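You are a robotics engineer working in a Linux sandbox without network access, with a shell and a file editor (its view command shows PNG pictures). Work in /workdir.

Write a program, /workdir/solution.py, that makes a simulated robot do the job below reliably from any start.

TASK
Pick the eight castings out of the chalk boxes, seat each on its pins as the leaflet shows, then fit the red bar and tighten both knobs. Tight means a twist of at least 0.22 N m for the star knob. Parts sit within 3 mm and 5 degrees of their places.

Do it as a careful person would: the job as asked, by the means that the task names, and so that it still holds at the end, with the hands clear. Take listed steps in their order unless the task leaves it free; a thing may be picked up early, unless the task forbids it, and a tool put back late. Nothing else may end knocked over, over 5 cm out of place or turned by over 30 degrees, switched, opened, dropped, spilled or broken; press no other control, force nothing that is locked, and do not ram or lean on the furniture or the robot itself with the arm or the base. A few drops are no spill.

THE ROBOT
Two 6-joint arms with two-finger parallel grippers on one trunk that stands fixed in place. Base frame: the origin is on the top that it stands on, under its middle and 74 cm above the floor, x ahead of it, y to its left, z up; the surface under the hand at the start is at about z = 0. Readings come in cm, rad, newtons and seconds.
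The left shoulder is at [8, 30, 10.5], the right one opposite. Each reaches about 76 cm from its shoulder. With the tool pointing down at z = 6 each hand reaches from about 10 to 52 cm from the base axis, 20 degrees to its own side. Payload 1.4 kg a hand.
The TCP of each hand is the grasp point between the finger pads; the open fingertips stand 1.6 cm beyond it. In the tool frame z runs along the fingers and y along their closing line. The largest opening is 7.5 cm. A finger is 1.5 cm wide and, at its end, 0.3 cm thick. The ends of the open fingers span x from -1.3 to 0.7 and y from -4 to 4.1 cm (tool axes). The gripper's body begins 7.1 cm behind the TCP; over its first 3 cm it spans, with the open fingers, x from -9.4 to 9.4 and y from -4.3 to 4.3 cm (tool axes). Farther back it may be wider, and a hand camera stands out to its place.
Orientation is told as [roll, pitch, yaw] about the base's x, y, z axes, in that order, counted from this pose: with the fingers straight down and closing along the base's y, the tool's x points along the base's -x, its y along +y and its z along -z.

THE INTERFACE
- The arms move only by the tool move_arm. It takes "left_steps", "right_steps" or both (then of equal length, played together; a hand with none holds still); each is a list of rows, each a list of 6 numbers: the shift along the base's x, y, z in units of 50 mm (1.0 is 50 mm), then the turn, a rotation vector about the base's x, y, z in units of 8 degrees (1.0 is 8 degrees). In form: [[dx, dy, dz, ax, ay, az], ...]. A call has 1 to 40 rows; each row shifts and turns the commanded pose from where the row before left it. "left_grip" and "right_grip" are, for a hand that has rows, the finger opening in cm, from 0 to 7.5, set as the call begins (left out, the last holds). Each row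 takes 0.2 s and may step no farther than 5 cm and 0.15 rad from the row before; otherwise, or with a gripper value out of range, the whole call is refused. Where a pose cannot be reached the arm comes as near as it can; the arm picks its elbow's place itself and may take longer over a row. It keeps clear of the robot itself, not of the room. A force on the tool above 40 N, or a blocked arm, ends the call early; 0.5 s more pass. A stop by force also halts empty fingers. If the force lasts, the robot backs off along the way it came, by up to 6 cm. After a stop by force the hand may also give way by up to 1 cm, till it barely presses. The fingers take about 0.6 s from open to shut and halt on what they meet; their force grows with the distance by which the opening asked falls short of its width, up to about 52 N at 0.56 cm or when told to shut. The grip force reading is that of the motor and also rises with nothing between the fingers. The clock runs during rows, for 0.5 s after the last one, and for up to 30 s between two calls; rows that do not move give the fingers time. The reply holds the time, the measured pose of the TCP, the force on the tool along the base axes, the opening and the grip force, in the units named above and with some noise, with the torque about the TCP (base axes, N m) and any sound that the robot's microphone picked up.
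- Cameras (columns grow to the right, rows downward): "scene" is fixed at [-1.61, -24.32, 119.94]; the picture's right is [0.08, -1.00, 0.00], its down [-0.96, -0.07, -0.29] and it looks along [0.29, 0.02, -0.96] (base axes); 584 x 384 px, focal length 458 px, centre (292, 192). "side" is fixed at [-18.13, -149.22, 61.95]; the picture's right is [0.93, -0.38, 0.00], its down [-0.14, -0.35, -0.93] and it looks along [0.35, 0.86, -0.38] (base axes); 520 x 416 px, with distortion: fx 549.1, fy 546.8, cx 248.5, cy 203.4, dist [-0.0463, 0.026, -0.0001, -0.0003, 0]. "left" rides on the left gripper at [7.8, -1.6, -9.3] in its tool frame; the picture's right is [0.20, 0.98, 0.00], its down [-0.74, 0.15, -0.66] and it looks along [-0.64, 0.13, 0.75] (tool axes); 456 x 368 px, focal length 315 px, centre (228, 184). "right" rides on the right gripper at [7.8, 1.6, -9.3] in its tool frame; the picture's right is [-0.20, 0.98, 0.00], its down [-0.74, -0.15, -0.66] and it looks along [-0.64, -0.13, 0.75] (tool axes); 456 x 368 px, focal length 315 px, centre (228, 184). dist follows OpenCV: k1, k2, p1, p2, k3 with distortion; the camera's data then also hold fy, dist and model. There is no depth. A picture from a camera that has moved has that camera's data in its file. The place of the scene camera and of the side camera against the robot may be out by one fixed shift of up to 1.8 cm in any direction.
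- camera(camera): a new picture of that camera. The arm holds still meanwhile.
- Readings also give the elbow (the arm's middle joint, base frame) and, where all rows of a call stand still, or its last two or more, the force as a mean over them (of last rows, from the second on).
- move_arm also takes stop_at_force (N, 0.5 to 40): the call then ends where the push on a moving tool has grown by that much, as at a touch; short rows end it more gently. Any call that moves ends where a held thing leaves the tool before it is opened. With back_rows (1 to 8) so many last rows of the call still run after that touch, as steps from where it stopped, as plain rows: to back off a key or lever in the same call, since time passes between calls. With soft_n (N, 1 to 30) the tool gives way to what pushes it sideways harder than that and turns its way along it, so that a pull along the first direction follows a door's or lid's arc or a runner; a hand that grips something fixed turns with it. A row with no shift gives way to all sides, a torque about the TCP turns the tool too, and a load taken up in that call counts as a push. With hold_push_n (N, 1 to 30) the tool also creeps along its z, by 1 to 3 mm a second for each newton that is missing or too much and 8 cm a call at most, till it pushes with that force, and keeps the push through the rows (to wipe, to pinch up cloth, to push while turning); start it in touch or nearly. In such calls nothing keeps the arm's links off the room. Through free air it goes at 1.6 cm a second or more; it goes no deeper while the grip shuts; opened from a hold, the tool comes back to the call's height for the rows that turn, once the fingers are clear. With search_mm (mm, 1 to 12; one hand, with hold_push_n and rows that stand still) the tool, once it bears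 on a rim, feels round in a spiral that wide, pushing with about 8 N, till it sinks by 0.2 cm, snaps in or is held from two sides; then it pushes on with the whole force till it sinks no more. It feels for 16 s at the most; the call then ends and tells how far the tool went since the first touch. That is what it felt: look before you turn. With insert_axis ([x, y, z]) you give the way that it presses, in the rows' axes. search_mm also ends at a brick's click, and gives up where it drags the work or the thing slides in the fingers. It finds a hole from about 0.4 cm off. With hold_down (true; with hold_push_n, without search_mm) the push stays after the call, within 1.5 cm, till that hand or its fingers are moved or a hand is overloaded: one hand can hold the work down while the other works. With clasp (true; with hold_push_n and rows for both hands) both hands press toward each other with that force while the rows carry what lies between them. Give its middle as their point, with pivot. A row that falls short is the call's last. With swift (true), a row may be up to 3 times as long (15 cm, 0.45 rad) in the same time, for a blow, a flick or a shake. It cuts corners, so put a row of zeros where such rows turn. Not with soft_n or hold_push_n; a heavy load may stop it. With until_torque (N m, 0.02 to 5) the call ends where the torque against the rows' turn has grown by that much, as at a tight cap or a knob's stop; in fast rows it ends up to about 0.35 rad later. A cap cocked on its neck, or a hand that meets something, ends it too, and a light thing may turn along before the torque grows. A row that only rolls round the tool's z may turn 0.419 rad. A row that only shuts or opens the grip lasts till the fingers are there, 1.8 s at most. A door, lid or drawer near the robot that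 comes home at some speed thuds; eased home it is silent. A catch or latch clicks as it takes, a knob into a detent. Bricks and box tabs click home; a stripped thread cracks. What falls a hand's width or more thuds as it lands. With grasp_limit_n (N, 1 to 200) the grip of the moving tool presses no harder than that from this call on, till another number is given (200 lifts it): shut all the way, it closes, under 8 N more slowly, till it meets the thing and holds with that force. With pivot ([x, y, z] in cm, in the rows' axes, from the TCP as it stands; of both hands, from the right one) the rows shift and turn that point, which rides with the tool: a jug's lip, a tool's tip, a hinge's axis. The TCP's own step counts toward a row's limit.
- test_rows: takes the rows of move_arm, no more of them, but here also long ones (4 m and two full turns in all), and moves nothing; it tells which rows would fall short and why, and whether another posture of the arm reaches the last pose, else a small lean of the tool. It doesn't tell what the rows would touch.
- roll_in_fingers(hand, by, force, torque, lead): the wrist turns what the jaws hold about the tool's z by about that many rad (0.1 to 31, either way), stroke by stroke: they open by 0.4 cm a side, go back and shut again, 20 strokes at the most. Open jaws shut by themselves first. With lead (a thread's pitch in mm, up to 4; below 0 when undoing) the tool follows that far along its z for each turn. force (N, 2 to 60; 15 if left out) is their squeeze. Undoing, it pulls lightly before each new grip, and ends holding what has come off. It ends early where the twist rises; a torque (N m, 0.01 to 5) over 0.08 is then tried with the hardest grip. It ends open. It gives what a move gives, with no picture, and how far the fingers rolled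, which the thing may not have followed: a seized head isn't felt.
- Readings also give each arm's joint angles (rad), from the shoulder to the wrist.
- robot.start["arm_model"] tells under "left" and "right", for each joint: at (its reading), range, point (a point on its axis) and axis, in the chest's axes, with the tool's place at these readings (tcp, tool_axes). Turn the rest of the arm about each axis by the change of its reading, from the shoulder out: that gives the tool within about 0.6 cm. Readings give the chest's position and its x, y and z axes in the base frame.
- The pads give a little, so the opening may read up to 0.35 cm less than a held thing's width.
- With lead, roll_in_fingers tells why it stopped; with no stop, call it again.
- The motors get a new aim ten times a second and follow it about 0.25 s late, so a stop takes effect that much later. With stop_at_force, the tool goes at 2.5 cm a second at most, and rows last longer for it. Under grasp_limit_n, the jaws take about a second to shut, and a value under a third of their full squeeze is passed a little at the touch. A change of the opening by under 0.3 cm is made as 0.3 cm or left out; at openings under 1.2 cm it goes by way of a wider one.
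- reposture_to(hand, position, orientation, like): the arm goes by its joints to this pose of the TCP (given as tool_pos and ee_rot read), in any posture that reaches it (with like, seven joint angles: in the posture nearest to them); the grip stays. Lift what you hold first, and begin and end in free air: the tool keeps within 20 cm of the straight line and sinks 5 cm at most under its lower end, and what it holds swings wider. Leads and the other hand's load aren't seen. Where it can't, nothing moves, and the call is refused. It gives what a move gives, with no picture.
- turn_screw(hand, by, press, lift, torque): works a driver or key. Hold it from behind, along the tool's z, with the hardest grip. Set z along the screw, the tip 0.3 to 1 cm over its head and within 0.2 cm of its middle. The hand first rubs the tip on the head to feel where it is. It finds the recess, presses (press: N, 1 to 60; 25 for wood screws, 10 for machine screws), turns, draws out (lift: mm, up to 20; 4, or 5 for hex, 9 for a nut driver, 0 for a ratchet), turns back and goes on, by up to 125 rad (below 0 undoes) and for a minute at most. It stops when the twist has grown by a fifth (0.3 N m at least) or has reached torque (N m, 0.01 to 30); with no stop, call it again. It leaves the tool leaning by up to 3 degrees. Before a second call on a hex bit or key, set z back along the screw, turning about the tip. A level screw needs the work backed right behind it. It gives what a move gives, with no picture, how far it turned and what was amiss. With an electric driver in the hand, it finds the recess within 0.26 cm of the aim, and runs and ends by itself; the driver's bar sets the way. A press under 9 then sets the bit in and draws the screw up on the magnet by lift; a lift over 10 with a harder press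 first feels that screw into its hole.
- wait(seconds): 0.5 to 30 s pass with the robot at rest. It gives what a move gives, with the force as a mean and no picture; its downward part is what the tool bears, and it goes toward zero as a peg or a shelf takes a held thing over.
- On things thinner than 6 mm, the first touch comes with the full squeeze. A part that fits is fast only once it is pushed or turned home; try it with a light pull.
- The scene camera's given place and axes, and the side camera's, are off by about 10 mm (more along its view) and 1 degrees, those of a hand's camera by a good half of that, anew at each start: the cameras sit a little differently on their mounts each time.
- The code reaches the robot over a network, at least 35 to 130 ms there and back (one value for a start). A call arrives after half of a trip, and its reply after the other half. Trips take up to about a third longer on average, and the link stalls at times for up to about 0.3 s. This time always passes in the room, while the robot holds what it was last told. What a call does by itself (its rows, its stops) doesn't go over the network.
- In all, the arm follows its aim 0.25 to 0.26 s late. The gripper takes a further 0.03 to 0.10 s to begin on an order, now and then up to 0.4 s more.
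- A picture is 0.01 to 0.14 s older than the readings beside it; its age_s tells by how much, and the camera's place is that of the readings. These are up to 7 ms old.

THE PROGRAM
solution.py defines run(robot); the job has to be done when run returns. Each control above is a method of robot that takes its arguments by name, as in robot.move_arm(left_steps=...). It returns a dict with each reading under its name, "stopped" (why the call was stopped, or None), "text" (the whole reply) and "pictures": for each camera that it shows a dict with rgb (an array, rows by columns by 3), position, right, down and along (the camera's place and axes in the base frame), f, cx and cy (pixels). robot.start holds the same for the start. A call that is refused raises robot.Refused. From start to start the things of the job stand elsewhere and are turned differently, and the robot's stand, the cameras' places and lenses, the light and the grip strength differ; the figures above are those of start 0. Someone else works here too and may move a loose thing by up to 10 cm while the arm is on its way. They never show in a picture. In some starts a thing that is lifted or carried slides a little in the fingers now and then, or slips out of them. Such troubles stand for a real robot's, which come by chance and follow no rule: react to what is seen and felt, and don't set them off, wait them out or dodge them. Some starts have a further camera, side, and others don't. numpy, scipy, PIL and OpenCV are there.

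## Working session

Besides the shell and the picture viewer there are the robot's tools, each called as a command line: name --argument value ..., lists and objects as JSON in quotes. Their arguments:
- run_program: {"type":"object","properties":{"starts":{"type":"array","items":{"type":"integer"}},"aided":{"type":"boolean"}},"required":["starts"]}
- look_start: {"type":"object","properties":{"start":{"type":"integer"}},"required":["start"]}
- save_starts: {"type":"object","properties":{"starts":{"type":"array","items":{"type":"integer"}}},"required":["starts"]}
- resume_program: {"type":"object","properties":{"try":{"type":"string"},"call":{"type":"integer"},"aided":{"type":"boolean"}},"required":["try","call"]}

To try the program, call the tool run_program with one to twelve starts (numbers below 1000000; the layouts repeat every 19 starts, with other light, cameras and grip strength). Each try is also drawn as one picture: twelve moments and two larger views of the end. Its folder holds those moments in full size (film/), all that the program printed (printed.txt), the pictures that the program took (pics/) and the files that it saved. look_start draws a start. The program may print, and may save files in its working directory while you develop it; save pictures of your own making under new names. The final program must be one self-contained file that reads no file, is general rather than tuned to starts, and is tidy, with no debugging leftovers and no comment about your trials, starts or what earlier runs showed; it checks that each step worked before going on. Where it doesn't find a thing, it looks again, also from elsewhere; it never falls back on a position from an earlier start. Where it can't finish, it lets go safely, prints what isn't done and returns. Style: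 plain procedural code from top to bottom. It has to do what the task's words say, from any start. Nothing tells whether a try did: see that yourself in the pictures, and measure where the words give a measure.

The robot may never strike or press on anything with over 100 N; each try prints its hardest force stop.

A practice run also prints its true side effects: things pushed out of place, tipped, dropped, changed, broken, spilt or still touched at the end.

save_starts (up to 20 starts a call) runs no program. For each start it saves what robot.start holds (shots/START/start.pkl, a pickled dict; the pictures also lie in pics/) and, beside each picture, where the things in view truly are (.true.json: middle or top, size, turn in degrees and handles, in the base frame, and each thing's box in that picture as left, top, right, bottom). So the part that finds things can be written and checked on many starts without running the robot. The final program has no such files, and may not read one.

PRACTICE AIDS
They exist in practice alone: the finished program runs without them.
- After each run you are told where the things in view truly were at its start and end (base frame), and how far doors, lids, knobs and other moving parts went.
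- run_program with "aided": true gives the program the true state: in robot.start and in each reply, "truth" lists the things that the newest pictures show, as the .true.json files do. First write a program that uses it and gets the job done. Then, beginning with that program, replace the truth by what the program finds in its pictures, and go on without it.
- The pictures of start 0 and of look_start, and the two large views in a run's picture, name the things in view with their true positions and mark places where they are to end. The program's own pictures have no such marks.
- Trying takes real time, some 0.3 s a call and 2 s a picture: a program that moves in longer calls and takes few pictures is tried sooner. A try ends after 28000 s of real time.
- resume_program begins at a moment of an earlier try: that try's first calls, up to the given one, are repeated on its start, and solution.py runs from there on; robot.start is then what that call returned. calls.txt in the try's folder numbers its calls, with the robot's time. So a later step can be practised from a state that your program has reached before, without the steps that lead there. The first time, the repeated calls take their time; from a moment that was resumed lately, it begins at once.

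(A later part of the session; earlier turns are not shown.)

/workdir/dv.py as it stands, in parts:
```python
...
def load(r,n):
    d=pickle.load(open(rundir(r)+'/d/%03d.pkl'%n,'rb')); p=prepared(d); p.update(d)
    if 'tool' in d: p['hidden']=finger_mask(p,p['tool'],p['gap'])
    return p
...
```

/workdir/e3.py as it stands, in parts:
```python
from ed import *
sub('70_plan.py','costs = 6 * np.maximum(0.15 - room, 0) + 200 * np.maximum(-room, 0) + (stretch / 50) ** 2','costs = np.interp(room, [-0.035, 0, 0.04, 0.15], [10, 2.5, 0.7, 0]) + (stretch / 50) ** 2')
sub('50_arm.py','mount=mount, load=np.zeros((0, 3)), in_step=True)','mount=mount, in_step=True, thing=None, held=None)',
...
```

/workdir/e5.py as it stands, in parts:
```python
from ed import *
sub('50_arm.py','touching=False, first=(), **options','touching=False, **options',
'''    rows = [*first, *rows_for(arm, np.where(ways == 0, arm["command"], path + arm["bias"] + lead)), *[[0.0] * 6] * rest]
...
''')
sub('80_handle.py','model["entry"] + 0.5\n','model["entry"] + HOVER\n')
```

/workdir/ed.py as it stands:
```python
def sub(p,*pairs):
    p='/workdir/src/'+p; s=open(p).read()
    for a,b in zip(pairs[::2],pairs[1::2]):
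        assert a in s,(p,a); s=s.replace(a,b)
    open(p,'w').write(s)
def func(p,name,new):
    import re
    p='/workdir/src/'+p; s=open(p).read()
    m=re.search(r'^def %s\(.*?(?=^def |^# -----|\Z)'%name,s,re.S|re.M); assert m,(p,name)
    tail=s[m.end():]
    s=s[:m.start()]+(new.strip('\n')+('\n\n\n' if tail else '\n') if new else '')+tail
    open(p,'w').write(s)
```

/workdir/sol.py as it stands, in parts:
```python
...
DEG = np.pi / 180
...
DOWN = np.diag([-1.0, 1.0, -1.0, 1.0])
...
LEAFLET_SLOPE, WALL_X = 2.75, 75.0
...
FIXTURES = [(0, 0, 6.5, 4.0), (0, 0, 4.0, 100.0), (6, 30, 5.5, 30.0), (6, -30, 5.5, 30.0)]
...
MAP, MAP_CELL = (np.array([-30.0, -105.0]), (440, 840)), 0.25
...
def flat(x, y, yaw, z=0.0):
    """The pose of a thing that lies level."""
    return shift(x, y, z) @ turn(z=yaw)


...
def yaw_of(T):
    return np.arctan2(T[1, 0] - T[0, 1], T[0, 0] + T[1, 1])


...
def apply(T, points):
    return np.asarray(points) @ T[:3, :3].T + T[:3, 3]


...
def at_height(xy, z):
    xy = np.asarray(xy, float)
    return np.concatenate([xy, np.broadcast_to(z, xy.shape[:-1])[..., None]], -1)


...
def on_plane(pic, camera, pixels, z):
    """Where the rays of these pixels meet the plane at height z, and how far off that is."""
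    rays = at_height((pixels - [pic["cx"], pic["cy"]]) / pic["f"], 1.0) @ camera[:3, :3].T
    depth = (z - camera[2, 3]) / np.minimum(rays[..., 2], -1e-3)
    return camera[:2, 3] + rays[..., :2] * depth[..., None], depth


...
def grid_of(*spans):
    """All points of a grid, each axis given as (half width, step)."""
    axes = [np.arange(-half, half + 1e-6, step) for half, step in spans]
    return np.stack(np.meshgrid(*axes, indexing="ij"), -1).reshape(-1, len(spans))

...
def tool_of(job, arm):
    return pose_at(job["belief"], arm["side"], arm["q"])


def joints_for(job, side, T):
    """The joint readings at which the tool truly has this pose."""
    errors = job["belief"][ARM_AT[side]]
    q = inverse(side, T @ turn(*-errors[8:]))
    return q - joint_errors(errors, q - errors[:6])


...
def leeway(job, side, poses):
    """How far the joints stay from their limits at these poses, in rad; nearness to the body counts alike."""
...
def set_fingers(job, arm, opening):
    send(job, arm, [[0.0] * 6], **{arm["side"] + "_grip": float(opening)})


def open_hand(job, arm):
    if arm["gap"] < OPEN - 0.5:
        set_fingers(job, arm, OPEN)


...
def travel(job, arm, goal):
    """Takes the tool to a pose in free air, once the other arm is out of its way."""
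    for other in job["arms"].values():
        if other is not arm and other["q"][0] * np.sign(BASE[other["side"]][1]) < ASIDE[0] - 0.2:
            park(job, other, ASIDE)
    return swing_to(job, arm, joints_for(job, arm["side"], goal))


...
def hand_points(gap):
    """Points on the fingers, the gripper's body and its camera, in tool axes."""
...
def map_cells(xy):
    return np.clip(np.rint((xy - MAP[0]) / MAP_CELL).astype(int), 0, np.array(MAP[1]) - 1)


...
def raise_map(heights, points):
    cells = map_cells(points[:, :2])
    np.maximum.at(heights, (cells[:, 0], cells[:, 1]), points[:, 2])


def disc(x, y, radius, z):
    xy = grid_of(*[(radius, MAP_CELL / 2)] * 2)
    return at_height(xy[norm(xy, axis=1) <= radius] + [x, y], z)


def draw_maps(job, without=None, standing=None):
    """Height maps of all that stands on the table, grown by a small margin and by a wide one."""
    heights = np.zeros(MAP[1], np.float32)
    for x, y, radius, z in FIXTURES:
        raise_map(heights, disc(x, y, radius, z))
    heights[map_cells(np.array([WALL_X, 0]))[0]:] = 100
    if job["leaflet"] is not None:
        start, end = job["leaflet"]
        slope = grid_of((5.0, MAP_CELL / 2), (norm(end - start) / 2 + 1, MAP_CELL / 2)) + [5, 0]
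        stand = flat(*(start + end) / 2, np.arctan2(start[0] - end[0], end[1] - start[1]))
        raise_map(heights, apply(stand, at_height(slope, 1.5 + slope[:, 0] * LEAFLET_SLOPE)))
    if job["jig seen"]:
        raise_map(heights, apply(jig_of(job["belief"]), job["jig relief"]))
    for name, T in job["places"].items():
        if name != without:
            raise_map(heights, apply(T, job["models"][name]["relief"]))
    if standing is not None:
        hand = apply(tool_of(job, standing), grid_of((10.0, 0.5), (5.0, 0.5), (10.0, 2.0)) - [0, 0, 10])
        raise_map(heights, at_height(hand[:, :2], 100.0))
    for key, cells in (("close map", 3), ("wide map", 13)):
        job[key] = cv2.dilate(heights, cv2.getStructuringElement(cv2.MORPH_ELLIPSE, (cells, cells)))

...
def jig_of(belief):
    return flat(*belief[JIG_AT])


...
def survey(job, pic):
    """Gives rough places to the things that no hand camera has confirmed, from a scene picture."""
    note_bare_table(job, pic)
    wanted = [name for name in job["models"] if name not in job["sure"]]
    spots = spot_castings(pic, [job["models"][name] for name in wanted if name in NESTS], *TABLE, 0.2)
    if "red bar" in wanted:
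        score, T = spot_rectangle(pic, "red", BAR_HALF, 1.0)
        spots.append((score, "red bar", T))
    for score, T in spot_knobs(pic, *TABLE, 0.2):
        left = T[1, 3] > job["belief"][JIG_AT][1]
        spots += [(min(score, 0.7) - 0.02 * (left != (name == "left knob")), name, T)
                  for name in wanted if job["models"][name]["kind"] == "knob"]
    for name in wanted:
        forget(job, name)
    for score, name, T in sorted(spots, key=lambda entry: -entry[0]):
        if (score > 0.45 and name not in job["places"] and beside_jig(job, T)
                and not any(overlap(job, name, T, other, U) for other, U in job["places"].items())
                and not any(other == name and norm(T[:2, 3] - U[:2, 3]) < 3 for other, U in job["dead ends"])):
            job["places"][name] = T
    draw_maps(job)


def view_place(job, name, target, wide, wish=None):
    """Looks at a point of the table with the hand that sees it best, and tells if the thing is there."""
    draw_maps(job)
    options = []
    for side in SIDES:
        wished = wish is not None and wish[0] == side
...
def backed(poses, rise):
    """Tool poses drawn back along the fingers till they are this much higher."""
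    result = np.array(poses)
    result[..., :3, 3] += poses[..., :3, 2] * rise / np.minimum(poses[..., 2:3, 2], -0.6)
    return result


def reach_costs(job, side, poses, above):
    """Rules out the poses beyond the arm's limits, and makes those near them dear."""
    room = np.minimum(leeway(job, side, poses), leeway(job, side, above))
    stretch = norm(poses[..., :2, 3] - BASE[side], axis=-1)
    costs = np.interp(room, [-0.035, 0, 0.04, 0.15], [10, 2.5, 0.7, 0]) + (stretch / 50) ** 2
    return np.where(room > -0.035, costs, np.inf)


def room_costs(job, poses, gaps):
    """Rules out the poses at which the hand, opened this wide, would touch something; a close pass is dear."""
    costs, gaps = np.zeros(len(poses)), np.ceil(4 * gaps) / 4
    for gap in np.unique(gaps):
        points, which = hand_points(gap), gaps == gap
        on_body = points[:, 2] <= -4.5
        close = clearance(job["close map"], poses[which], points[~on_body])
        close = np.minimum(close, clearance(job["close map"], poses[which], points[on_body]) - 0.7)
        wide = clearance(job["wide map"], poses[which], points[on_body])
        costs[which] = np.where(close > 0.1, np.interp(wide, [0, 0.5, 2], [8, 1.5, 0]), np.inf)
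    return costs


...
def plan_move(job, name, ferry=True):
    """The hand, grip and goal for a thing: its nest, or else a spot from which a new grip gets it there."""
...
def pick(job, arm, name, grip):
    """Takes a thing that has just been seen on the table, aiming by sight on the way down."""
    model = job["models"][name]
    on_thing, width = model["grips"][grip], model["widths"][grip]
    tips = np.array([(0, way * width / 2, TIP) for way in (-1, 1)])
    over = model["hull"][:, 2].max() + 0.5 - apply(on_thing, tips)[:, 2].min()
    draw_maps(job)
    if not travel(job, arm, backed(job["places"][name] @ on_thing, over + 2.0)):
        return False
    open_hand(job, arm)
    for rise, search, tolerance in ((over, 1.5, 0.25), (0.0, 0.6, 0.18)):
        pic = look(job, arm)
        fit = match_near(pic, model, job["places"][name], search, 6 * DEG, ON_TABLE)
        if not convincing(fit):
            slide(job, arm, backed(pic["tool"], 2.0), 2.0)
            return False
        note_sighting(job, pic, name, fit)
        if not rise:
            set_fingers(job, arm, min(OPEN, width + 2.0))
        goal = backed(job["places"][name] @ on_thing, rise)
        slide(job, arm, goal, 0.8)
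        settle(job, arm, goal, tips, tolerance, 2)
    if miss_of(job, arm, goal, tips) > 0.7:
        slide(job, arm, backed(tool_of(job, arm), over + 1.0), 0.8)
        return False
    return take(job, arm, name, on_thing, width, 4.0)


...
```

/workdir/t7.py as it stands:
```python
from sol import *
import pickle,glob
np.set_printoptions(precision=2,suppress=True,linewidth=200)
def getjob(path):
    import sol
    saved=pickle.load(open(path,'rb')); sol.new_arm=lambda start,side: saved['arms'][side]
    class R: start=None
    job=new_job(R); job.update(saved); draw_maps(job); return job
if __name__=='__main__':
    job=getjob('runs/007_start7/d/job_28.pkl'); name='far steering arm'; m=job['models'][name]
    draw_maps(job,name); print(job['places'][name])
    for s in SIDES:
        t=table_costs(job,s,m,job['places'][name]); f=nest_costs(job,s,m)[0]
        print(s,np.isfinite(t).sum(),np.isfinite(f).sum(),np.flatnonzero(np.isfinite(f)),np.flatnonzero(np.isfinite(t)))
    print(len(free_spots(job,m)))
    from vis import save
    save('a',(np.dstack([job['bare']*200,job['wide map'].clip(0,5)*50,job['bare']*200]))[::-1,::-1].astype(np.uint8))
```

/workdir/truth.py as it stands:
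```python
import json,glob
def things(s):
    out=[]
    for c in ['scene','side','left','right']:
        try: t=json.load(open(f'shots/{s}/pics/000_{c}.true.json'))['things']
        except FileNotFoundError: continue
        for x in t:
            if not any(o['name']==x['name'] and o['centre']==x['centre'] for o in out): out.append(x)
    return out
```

```bash
cd /workdir; python - <<'E'
from t7 import *
import truth
print([ (t['name'],t['centre']) for t in truth.things(9) if 'knob' in t['name'] or 'leaf' in t['name']])
job=getjob('runs/011_start28/d/job_516.pkl'); P=flat(60.62,50.86,0.03); m=job['models']['left knob']; draw_maps(job,'left knob')
poses=P@m['grips']; r=reach_costs(job,'left',poses,backed(poses,4.)); c=room_costs(job,poses,m['widths']+2)
print(np.degrees(job['belief'][7:18]))
L=leeway(job,'left',poses); L2=leeway(job,'left',backed(poses,4.))
for k in np.argsort(-np.minimum(L,L2))[:12]:
    pts=hand_points(m['widths'][k]+2); w=apply(poses[k],pts); cl=w[:,2]-job['close map'][tuple(map_cells(w[:,:2]).T)]
    print(k,round(m['leans'][k]/DEG),'yaw',round(yaw_of(poses[k]@DOWN)/DEG),'%.3f %.3f'%(L[k],L2[k]),r[k],c[k],'min',cl.min().round(2),pts[cl.argmin()],w[cl.argmin()],np.degrees(joints_for(job,'left',poses[k])))
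E
ls runs/011_start28 runs/011_start28/film | head -30
```

```text
[('star knob', [60.9, 50.9, 1.4]), ('star knob', [29.1, -9.4, 1.4])]
[-1.55 -0.04  1.06 -0.97  3.32 -2.05  0.26 -0.71  0.09 -0.09 -1.46]
19 44 yaw 17 0.697 0.856 1.3338242057881493 inf min -16.27 [-4.83 -4.72 -3.25] [62.45 46.49  8.26] [23.07 42.96 75.51 17.58 -6.55 -2.86]
29 44 yaw 32 0.677 0.832 1.3343357023353062 inf min -17.59 [-5.8 -5.2 -4.3] [63.75 46.68  9.69] [20.33 43.55 74.34 18.81  5.71 10.  ]
9 44 yaw 2 0.640 0.784 1.335614700738689 inf min -13.57 [-3.87 -4.05 -2.2 ] [61.27 46.82  6.84] [ 25.74  44.57  72.25  21.36 -18.6  -15.99]
39 44 yaw 47 0.575 0.707 1.337114332735756 inf min -19.78 [-3.63 -5.2  -4.3 ] [63.65 46.5   8.18] [17.82 46.44 68.54 25.24 17.35 23.56]
239 44 yaw -13 0.493 0.602 1.339585167914976 inf min -11.51 [-3.87 -4.23 -2.2 ] [60.16 46.62  6.84] [ 28.07  48.74  63.85  30.74 -29.6  -30.35]
18 38 yaw 17 0.493 0.623 1.3347835570654623 inf min -17.05 [-4.83 -4.72 -3.25] [63.03 46.66  8.17] [22.91 47.79 63.82 30.44 -6.08 -3.07]
28 38 yaw 32 0.472 0.598 1.3352803467445509 inf min -18.35 [-6.37 -5.63 -5.2 ] [64.53 46.65 10.65] [20.74 48.41 62.6  31.64  4.43 10.55]
8 38 yaw 2 0.435 0.553 1.3365225705873223 inf min -15.04 [-3.87 -4.05 -2.2 ] [61.73 46.84  6.74] [ 25.04  49.44  60.51  34.02 -16.41 -16.89]
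49 44 yaw 62 0.367 0.454 1.3419707379196137 inf min -22.2 [ 0.63 -4.05 -2.2 ] [62.91 46.55  3.71] [15.78 52.39 56.6  37.9  27.5  38.79]
38 38 yaw 47 0.366 0.474 1.3379790842289436 inf min -19.82 [-3.99 -5.63 -5.2 ] [64.2  46.44  9.18] [18.73 51.45 56.55 37.79 14.4  24.69]
238 38 yaw -13 0.281 0.370 1.3403788764124724 inf min -12.29 [-3.87 -4.23 -2.2 ] [60.61 46.51  6.74] [ 26.92  53.85  51.7   42.96 -25.81 -31.63]
17 32 yaw 17 0.222 0.332 1.3367199709075808 inf min -19.26 [-5.8 -5.2 -4.3] [64.01 46.45  9.39] [22.76 54.92 48.29 44.83 -5.6  -3.22]
runs/011_start28:
calls.txt
d
film
film.png
log.txt
pics
printed.txt
solution.py

runs/011_start28/film:
00_0s.png
01_47s.png
02_84s.png
03_134s.png
04_192s.png
05_265s.png
06_336s.png
07_431s.png
08_577s.png
09_750s.png
10_832s.png
11_896s.png
```

```bash
cd /workdir; grep -E "scene #|look #" runs/011_start28/log.txt | tail -5; Z=1.5 python dv.py 11_28 $(grep -E "scene #|look #" runs/011_start28/log.txt | tail -3 | sed 's/.*#\([0-9]*\).*/\1/')
```

```text
 516  852.0   look #152 <32.31 26.10 11.40 yaw -90.1 tilt 7.7>
 520  867.5   look #153 <17.08 83.16 10.93 yaw 78.4 tilt 30.2>
 522  869.8   look #154 <16.47 79.95 12.73 yaw 78.5 tilt 29.6>
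 525  878.7   scene #155
 527  887.4   look #156 <54.30 52.23 7.48 yaw -8.0 tilt 30.4>
```

View /workdir/v/a.png

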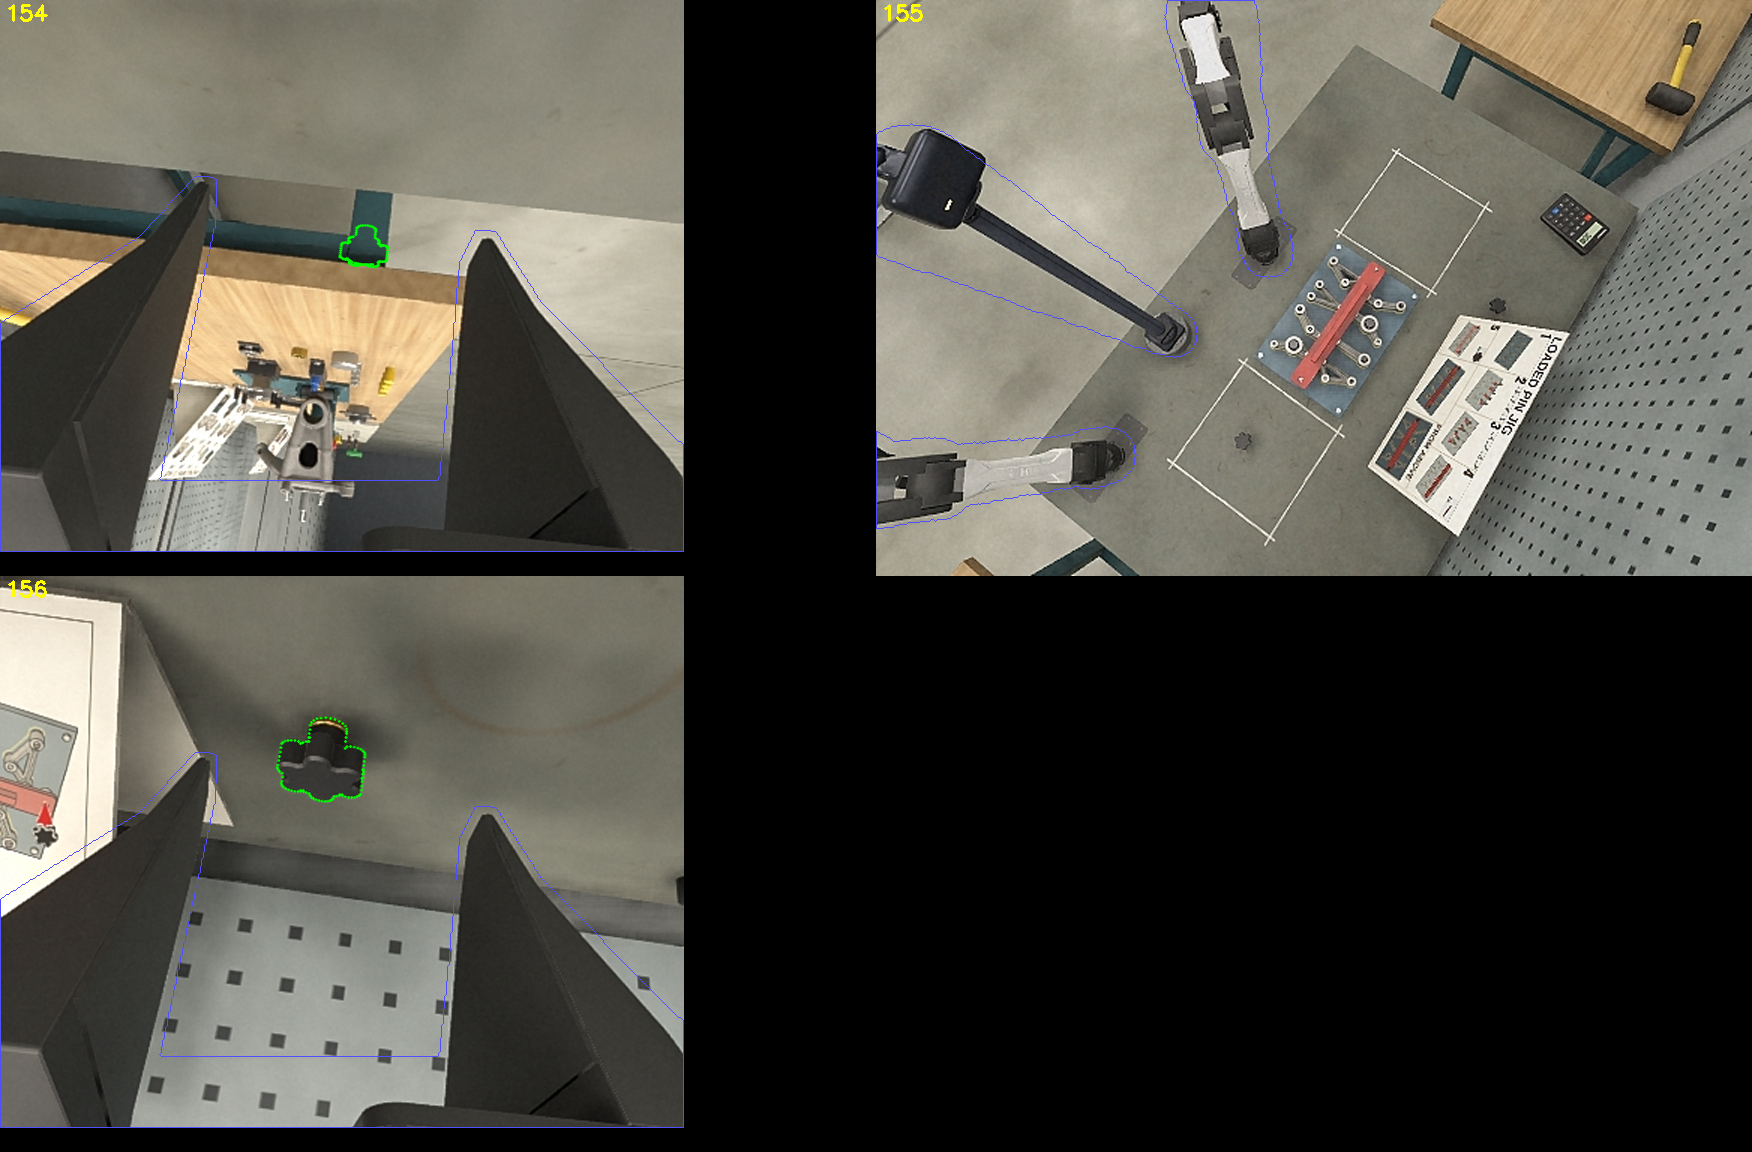

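```bash
cd /workdir; python - <<'E'
from ed import *
sub('50_arm.py','norm(end - start) / 2 + 1,','norm(end - start) / 2 + 0.2,')
sub('80_handle.py','''    draw_maps(job)
    if not travel(job, arm, backed(job["places"][name] @ on_thing, over + 2.0)):
        return False
    open_hand(job, arm)
''','''    draw_maps(job)
    if model["kind"] == "knob":
        set_fingers(job, arm, width + 2.0)
    else:
        open_hand(job, arm)
    if not travel(job, arm, backed(job["places"][name] @ on_thing, over + 2.0)):
        return False
''','''        if not rise:
            set_fingers''','''        if not rise and arm["gap"] > width + 2.3:
            set_fingers''')
E
./build.sh x3.py; python - <<'E'
from t7 import *
job=getjob('runs/011_start28/d/job_516.pkl'); job['places']['left knob']=P=flat(60.62,50.86,0.03); m=job['models']['left knob']
import sol; sol.note_bare_table=lambda *a:None; sol.scene_picture=lambda job:None
p=plan_move(job,'left knob'); G=P@m['grips'][p['grip']]; print(p['grip'], m['leans'][p['grip']]/DEG, yaw_of(G@DOWN)/DEG, apply(G,hand_points(5.8))[:,1].min(), leeway(job,'left',G[None]))
E
```

```text
Traceback (most recent call last):
  File "<stdin>", line 4, in <module>
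TypeError: 'NoneType' object is not subscriptable
```

```bash
cd /workdir; python - <<'E'
from t7 import *
job=getjob('runs/011_start28/d/job_516.pkl'); P=flat(60.62,50.86,0.03); m=job['models']['left knob']; draw_maps(job,'left knob')
poses=P@m['grips']; r=reach_costs(job,'left',poses,backed(poses,4.)); c=room_costs(job,poses,m['widths']+2)
L=leeway(job,'left',poses); L2=leeway(job,'left',backed(poses,4.))
ym=np.array([apply(poses[k],hand_points(m['widths'][k]+2))[:,1].min() for k in range(len(poses))])
for k in [k for k in np.argsort(-ym) if np.isfinite(r[k])][:12]:
    pts=hand_points(m['widths'][k]+2); w=apply(poses[k],pts); cl=w[:,2]-job['close map'][tuple(map_cells(w[:,:2]).T)]
    print(k,round(m['leans'][k]/DEG),'yaw',round(yaw_of(poses[k]@DOWN)/DEG),'%.3f %.3f'%(L[k],L2[k]),'%.1f'%r[k],c[k],'min',cl.min().round(2),pts[cl.argmin()],w[cl.argmin()],ym[k].round(2))
# where is the leaflet's far foot in look 156?
from dv import load
p=load('11_28',156); print(on_plane(p,p['pose'],np.array([[233/1.5,(826-576)/1.5]]),0.)[0], on_plane(p,p['pose'],np.array([[127/1.5,(602-576)/1.5]]),0.)[0])
E
```

```text
229 44 yaw -28 0.204 0.246 1.3 inf min -1.43 [-6.37 -5.63 -5.2 ] [58.17 45.78 10.73] 45.23
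239 44 yaw -13 0.493 0.602 1.3 inf min -6.59 [-5.8 -5.2 -4.3] [59.87 45.69  9.69] 44.58
7 32 yaw 2 0.156 0.257 1.3 inf min -15.14 [-5.8  -5.02 -4.3 ] [62.75 45.9   9.39] 44.39
8 38 yaw 2 0.435 0.553 1.3 inf min -12.88 [-5.8  -5.02 -4.3 ] [61.99 45.88  9.59] 44.37
9 44 yaw 2 0.640 0.784 1.3 inf min -11.4 [-5.8  -5.02 -4.3 ] [61.23 45.85  9.69] 44.35
238 38 yaw -13 0.281 0.370 1.3 inf min -10.18 [-4.83 -4.72 -3.25] [60.61 46.02  8.17] 44.33
17 32 yaw 17 0.222 0.332 1.3 inf min -18.2 [-6.37 -5.63 -5.2 ] [64.14 46.04 10.46] 43.16
18 38 yaw 17 0.493 0.623 1.3 inf min -15.95 [-6.37 -5.63 -5.2 ] [63.31 45.78 10.65] 42.67
19 44 yaw 17 0.697 0.856 1.3 inf min -14.15 [-5.8 -5.2 -4.3] [62.56 46.01  9.69] 42.19
27 32 yaw 32 0.197 0.305 1.3 inf min -17.82 [-4.34 -6.07 -6.1 ] [63.63 45.59 10.15] 40.59
28 38 yaw 32 0.472 0.598 1.3 inf min -16.72 [-3.99 -5.63 -5.2 ] [62.93 45.67  9.18] 39.75
29 44 yaw 32 0.677 0.832 1.3 inf min -16.35 [-3.63 -5.2  -4.3 ] [62.42 45.86  8.18] 38.89
[[74.22 44.23]] [[55.11 44.23]]
```

```bash
cd /workdir; python - <<'E'
from ed import *
func('50_arm.py','draw_maps','''
def leaflet_face(ends, beyond):
    """Points on the sloping front of the leaflet's stand, given the ends of its foot, and this far beyond its sides."""
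    start, end = ends
    xy = grid_of((5.0, MAP_CELL / 2), (norm(end - start) / 2 + beyond, MAP_CELL / 2)) + [5, 0]
    stand = flat(*(start + end) / 2, np.arctan2(start[0] - end[0], end[1] - start[1]))
    return apply(stand, at_height(xy, 1.5 + xy[:, 0] * LEAFLET_SLOPE))


def draw_maps(job, without=None, standing=None):
    """Height maps of all that stands on the table, grown by a small margin and by a wide one."""
    heights = np.zeros(MAP[1], np.float32)
    for x, y, radius, z in FIXTURES:
        raise_map(heights, disc(x, y, radius, z))
    heights[map_cells(np.array([WALL_X, 0]))[0]:] = 100
    if job["jig seen"]:
        raise_map(heights, apply(jig_of(job["belief"]), job["jig relief"]))
    for name, T in job["places"].items():
        if name != without:
            raise_map(heights, apply(T, job["models"][name]["relief"]))
    if standing is not None:
        hand = apply(tool_of(job, standing), grid_of((10.0, 0.5), (5.0, 0.5), (10.0, 2.0)) - [0, 0, 10])
        raise_map(heights, at_height(hand[:, :2], 100.0))
    for key, cells, beyond in (("close map", 3, -1.0), ("wide map", 13, 1.0)):
        if job["leaflet"] is not None:
            raise_map(heights, leaflet_face(job["leaflet"], beyond))
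        job[key] = cv2.dilate(heights, cv2.getStructuringElement(cv2.MORPH_ELLIPSE, (cells, cells)))
''')
sub('70_plan.py','np.interp(wide, [0, 0.5, 2], [8, 1.5, 0])','np.interp(wide, [-20, 0, 0.5, 2], [20, 8, 1.5, 0])')
E
./build.sh x3.py; python - <<'E'
from t7 import *
job=getjob('runs/011_start28/d/job_516.pkl'); job['places']['left knob']=P=flat(60.62,50.86,0.03); m=job['models']['left knob']
import sol; sol.note_bare_table=lambda *a:None; sol.scene_picture=lambda job:None
p=plan_move(job,'left knob'); G=P@m['grips'][p['grip']]; print(p['grip'], m['leans'][p['grip']]/DEG, yaw_of(G@DOWN)/DEG, apply(G,hand_points(5.8))[:,1].min(), leeway(job,'left',G[None]))
E
python t_plan.py 9 15 0
```

```text
229 44.0 -28.28112661460756 45.226692065203096 [0.2]
9 4 L24/0.6 L8/0.0 L32/0.0 L16/0.0 L8/0.0>L8/0.0 L16/0.0>L0/0.0 L0/0.6 R-16/0.4 L8/0.0 L44/2.0>L0/0.0 L0/0.0
15 4 R16/0.2 L16/0.0 L24/0.0 R-8/0.0>R8/0.0 L8/0.0 R8/0.0 L8/0.2>L8/0.2 R-8/0.0>R8/0.0 R16/0.0 L0/0.0 R44/2.0>R0/0.0
0 6 R16/0.6 R8/0.0>R8/0.0 L8/0.0>R8/0.0 R8/0.0 R0/0.0 R8/0.0 L0/0.2>R0/0.2 R38/1.0 R8/0.0 L16/0.0>R0/0.0 R44/2.0>R0/0.0
```

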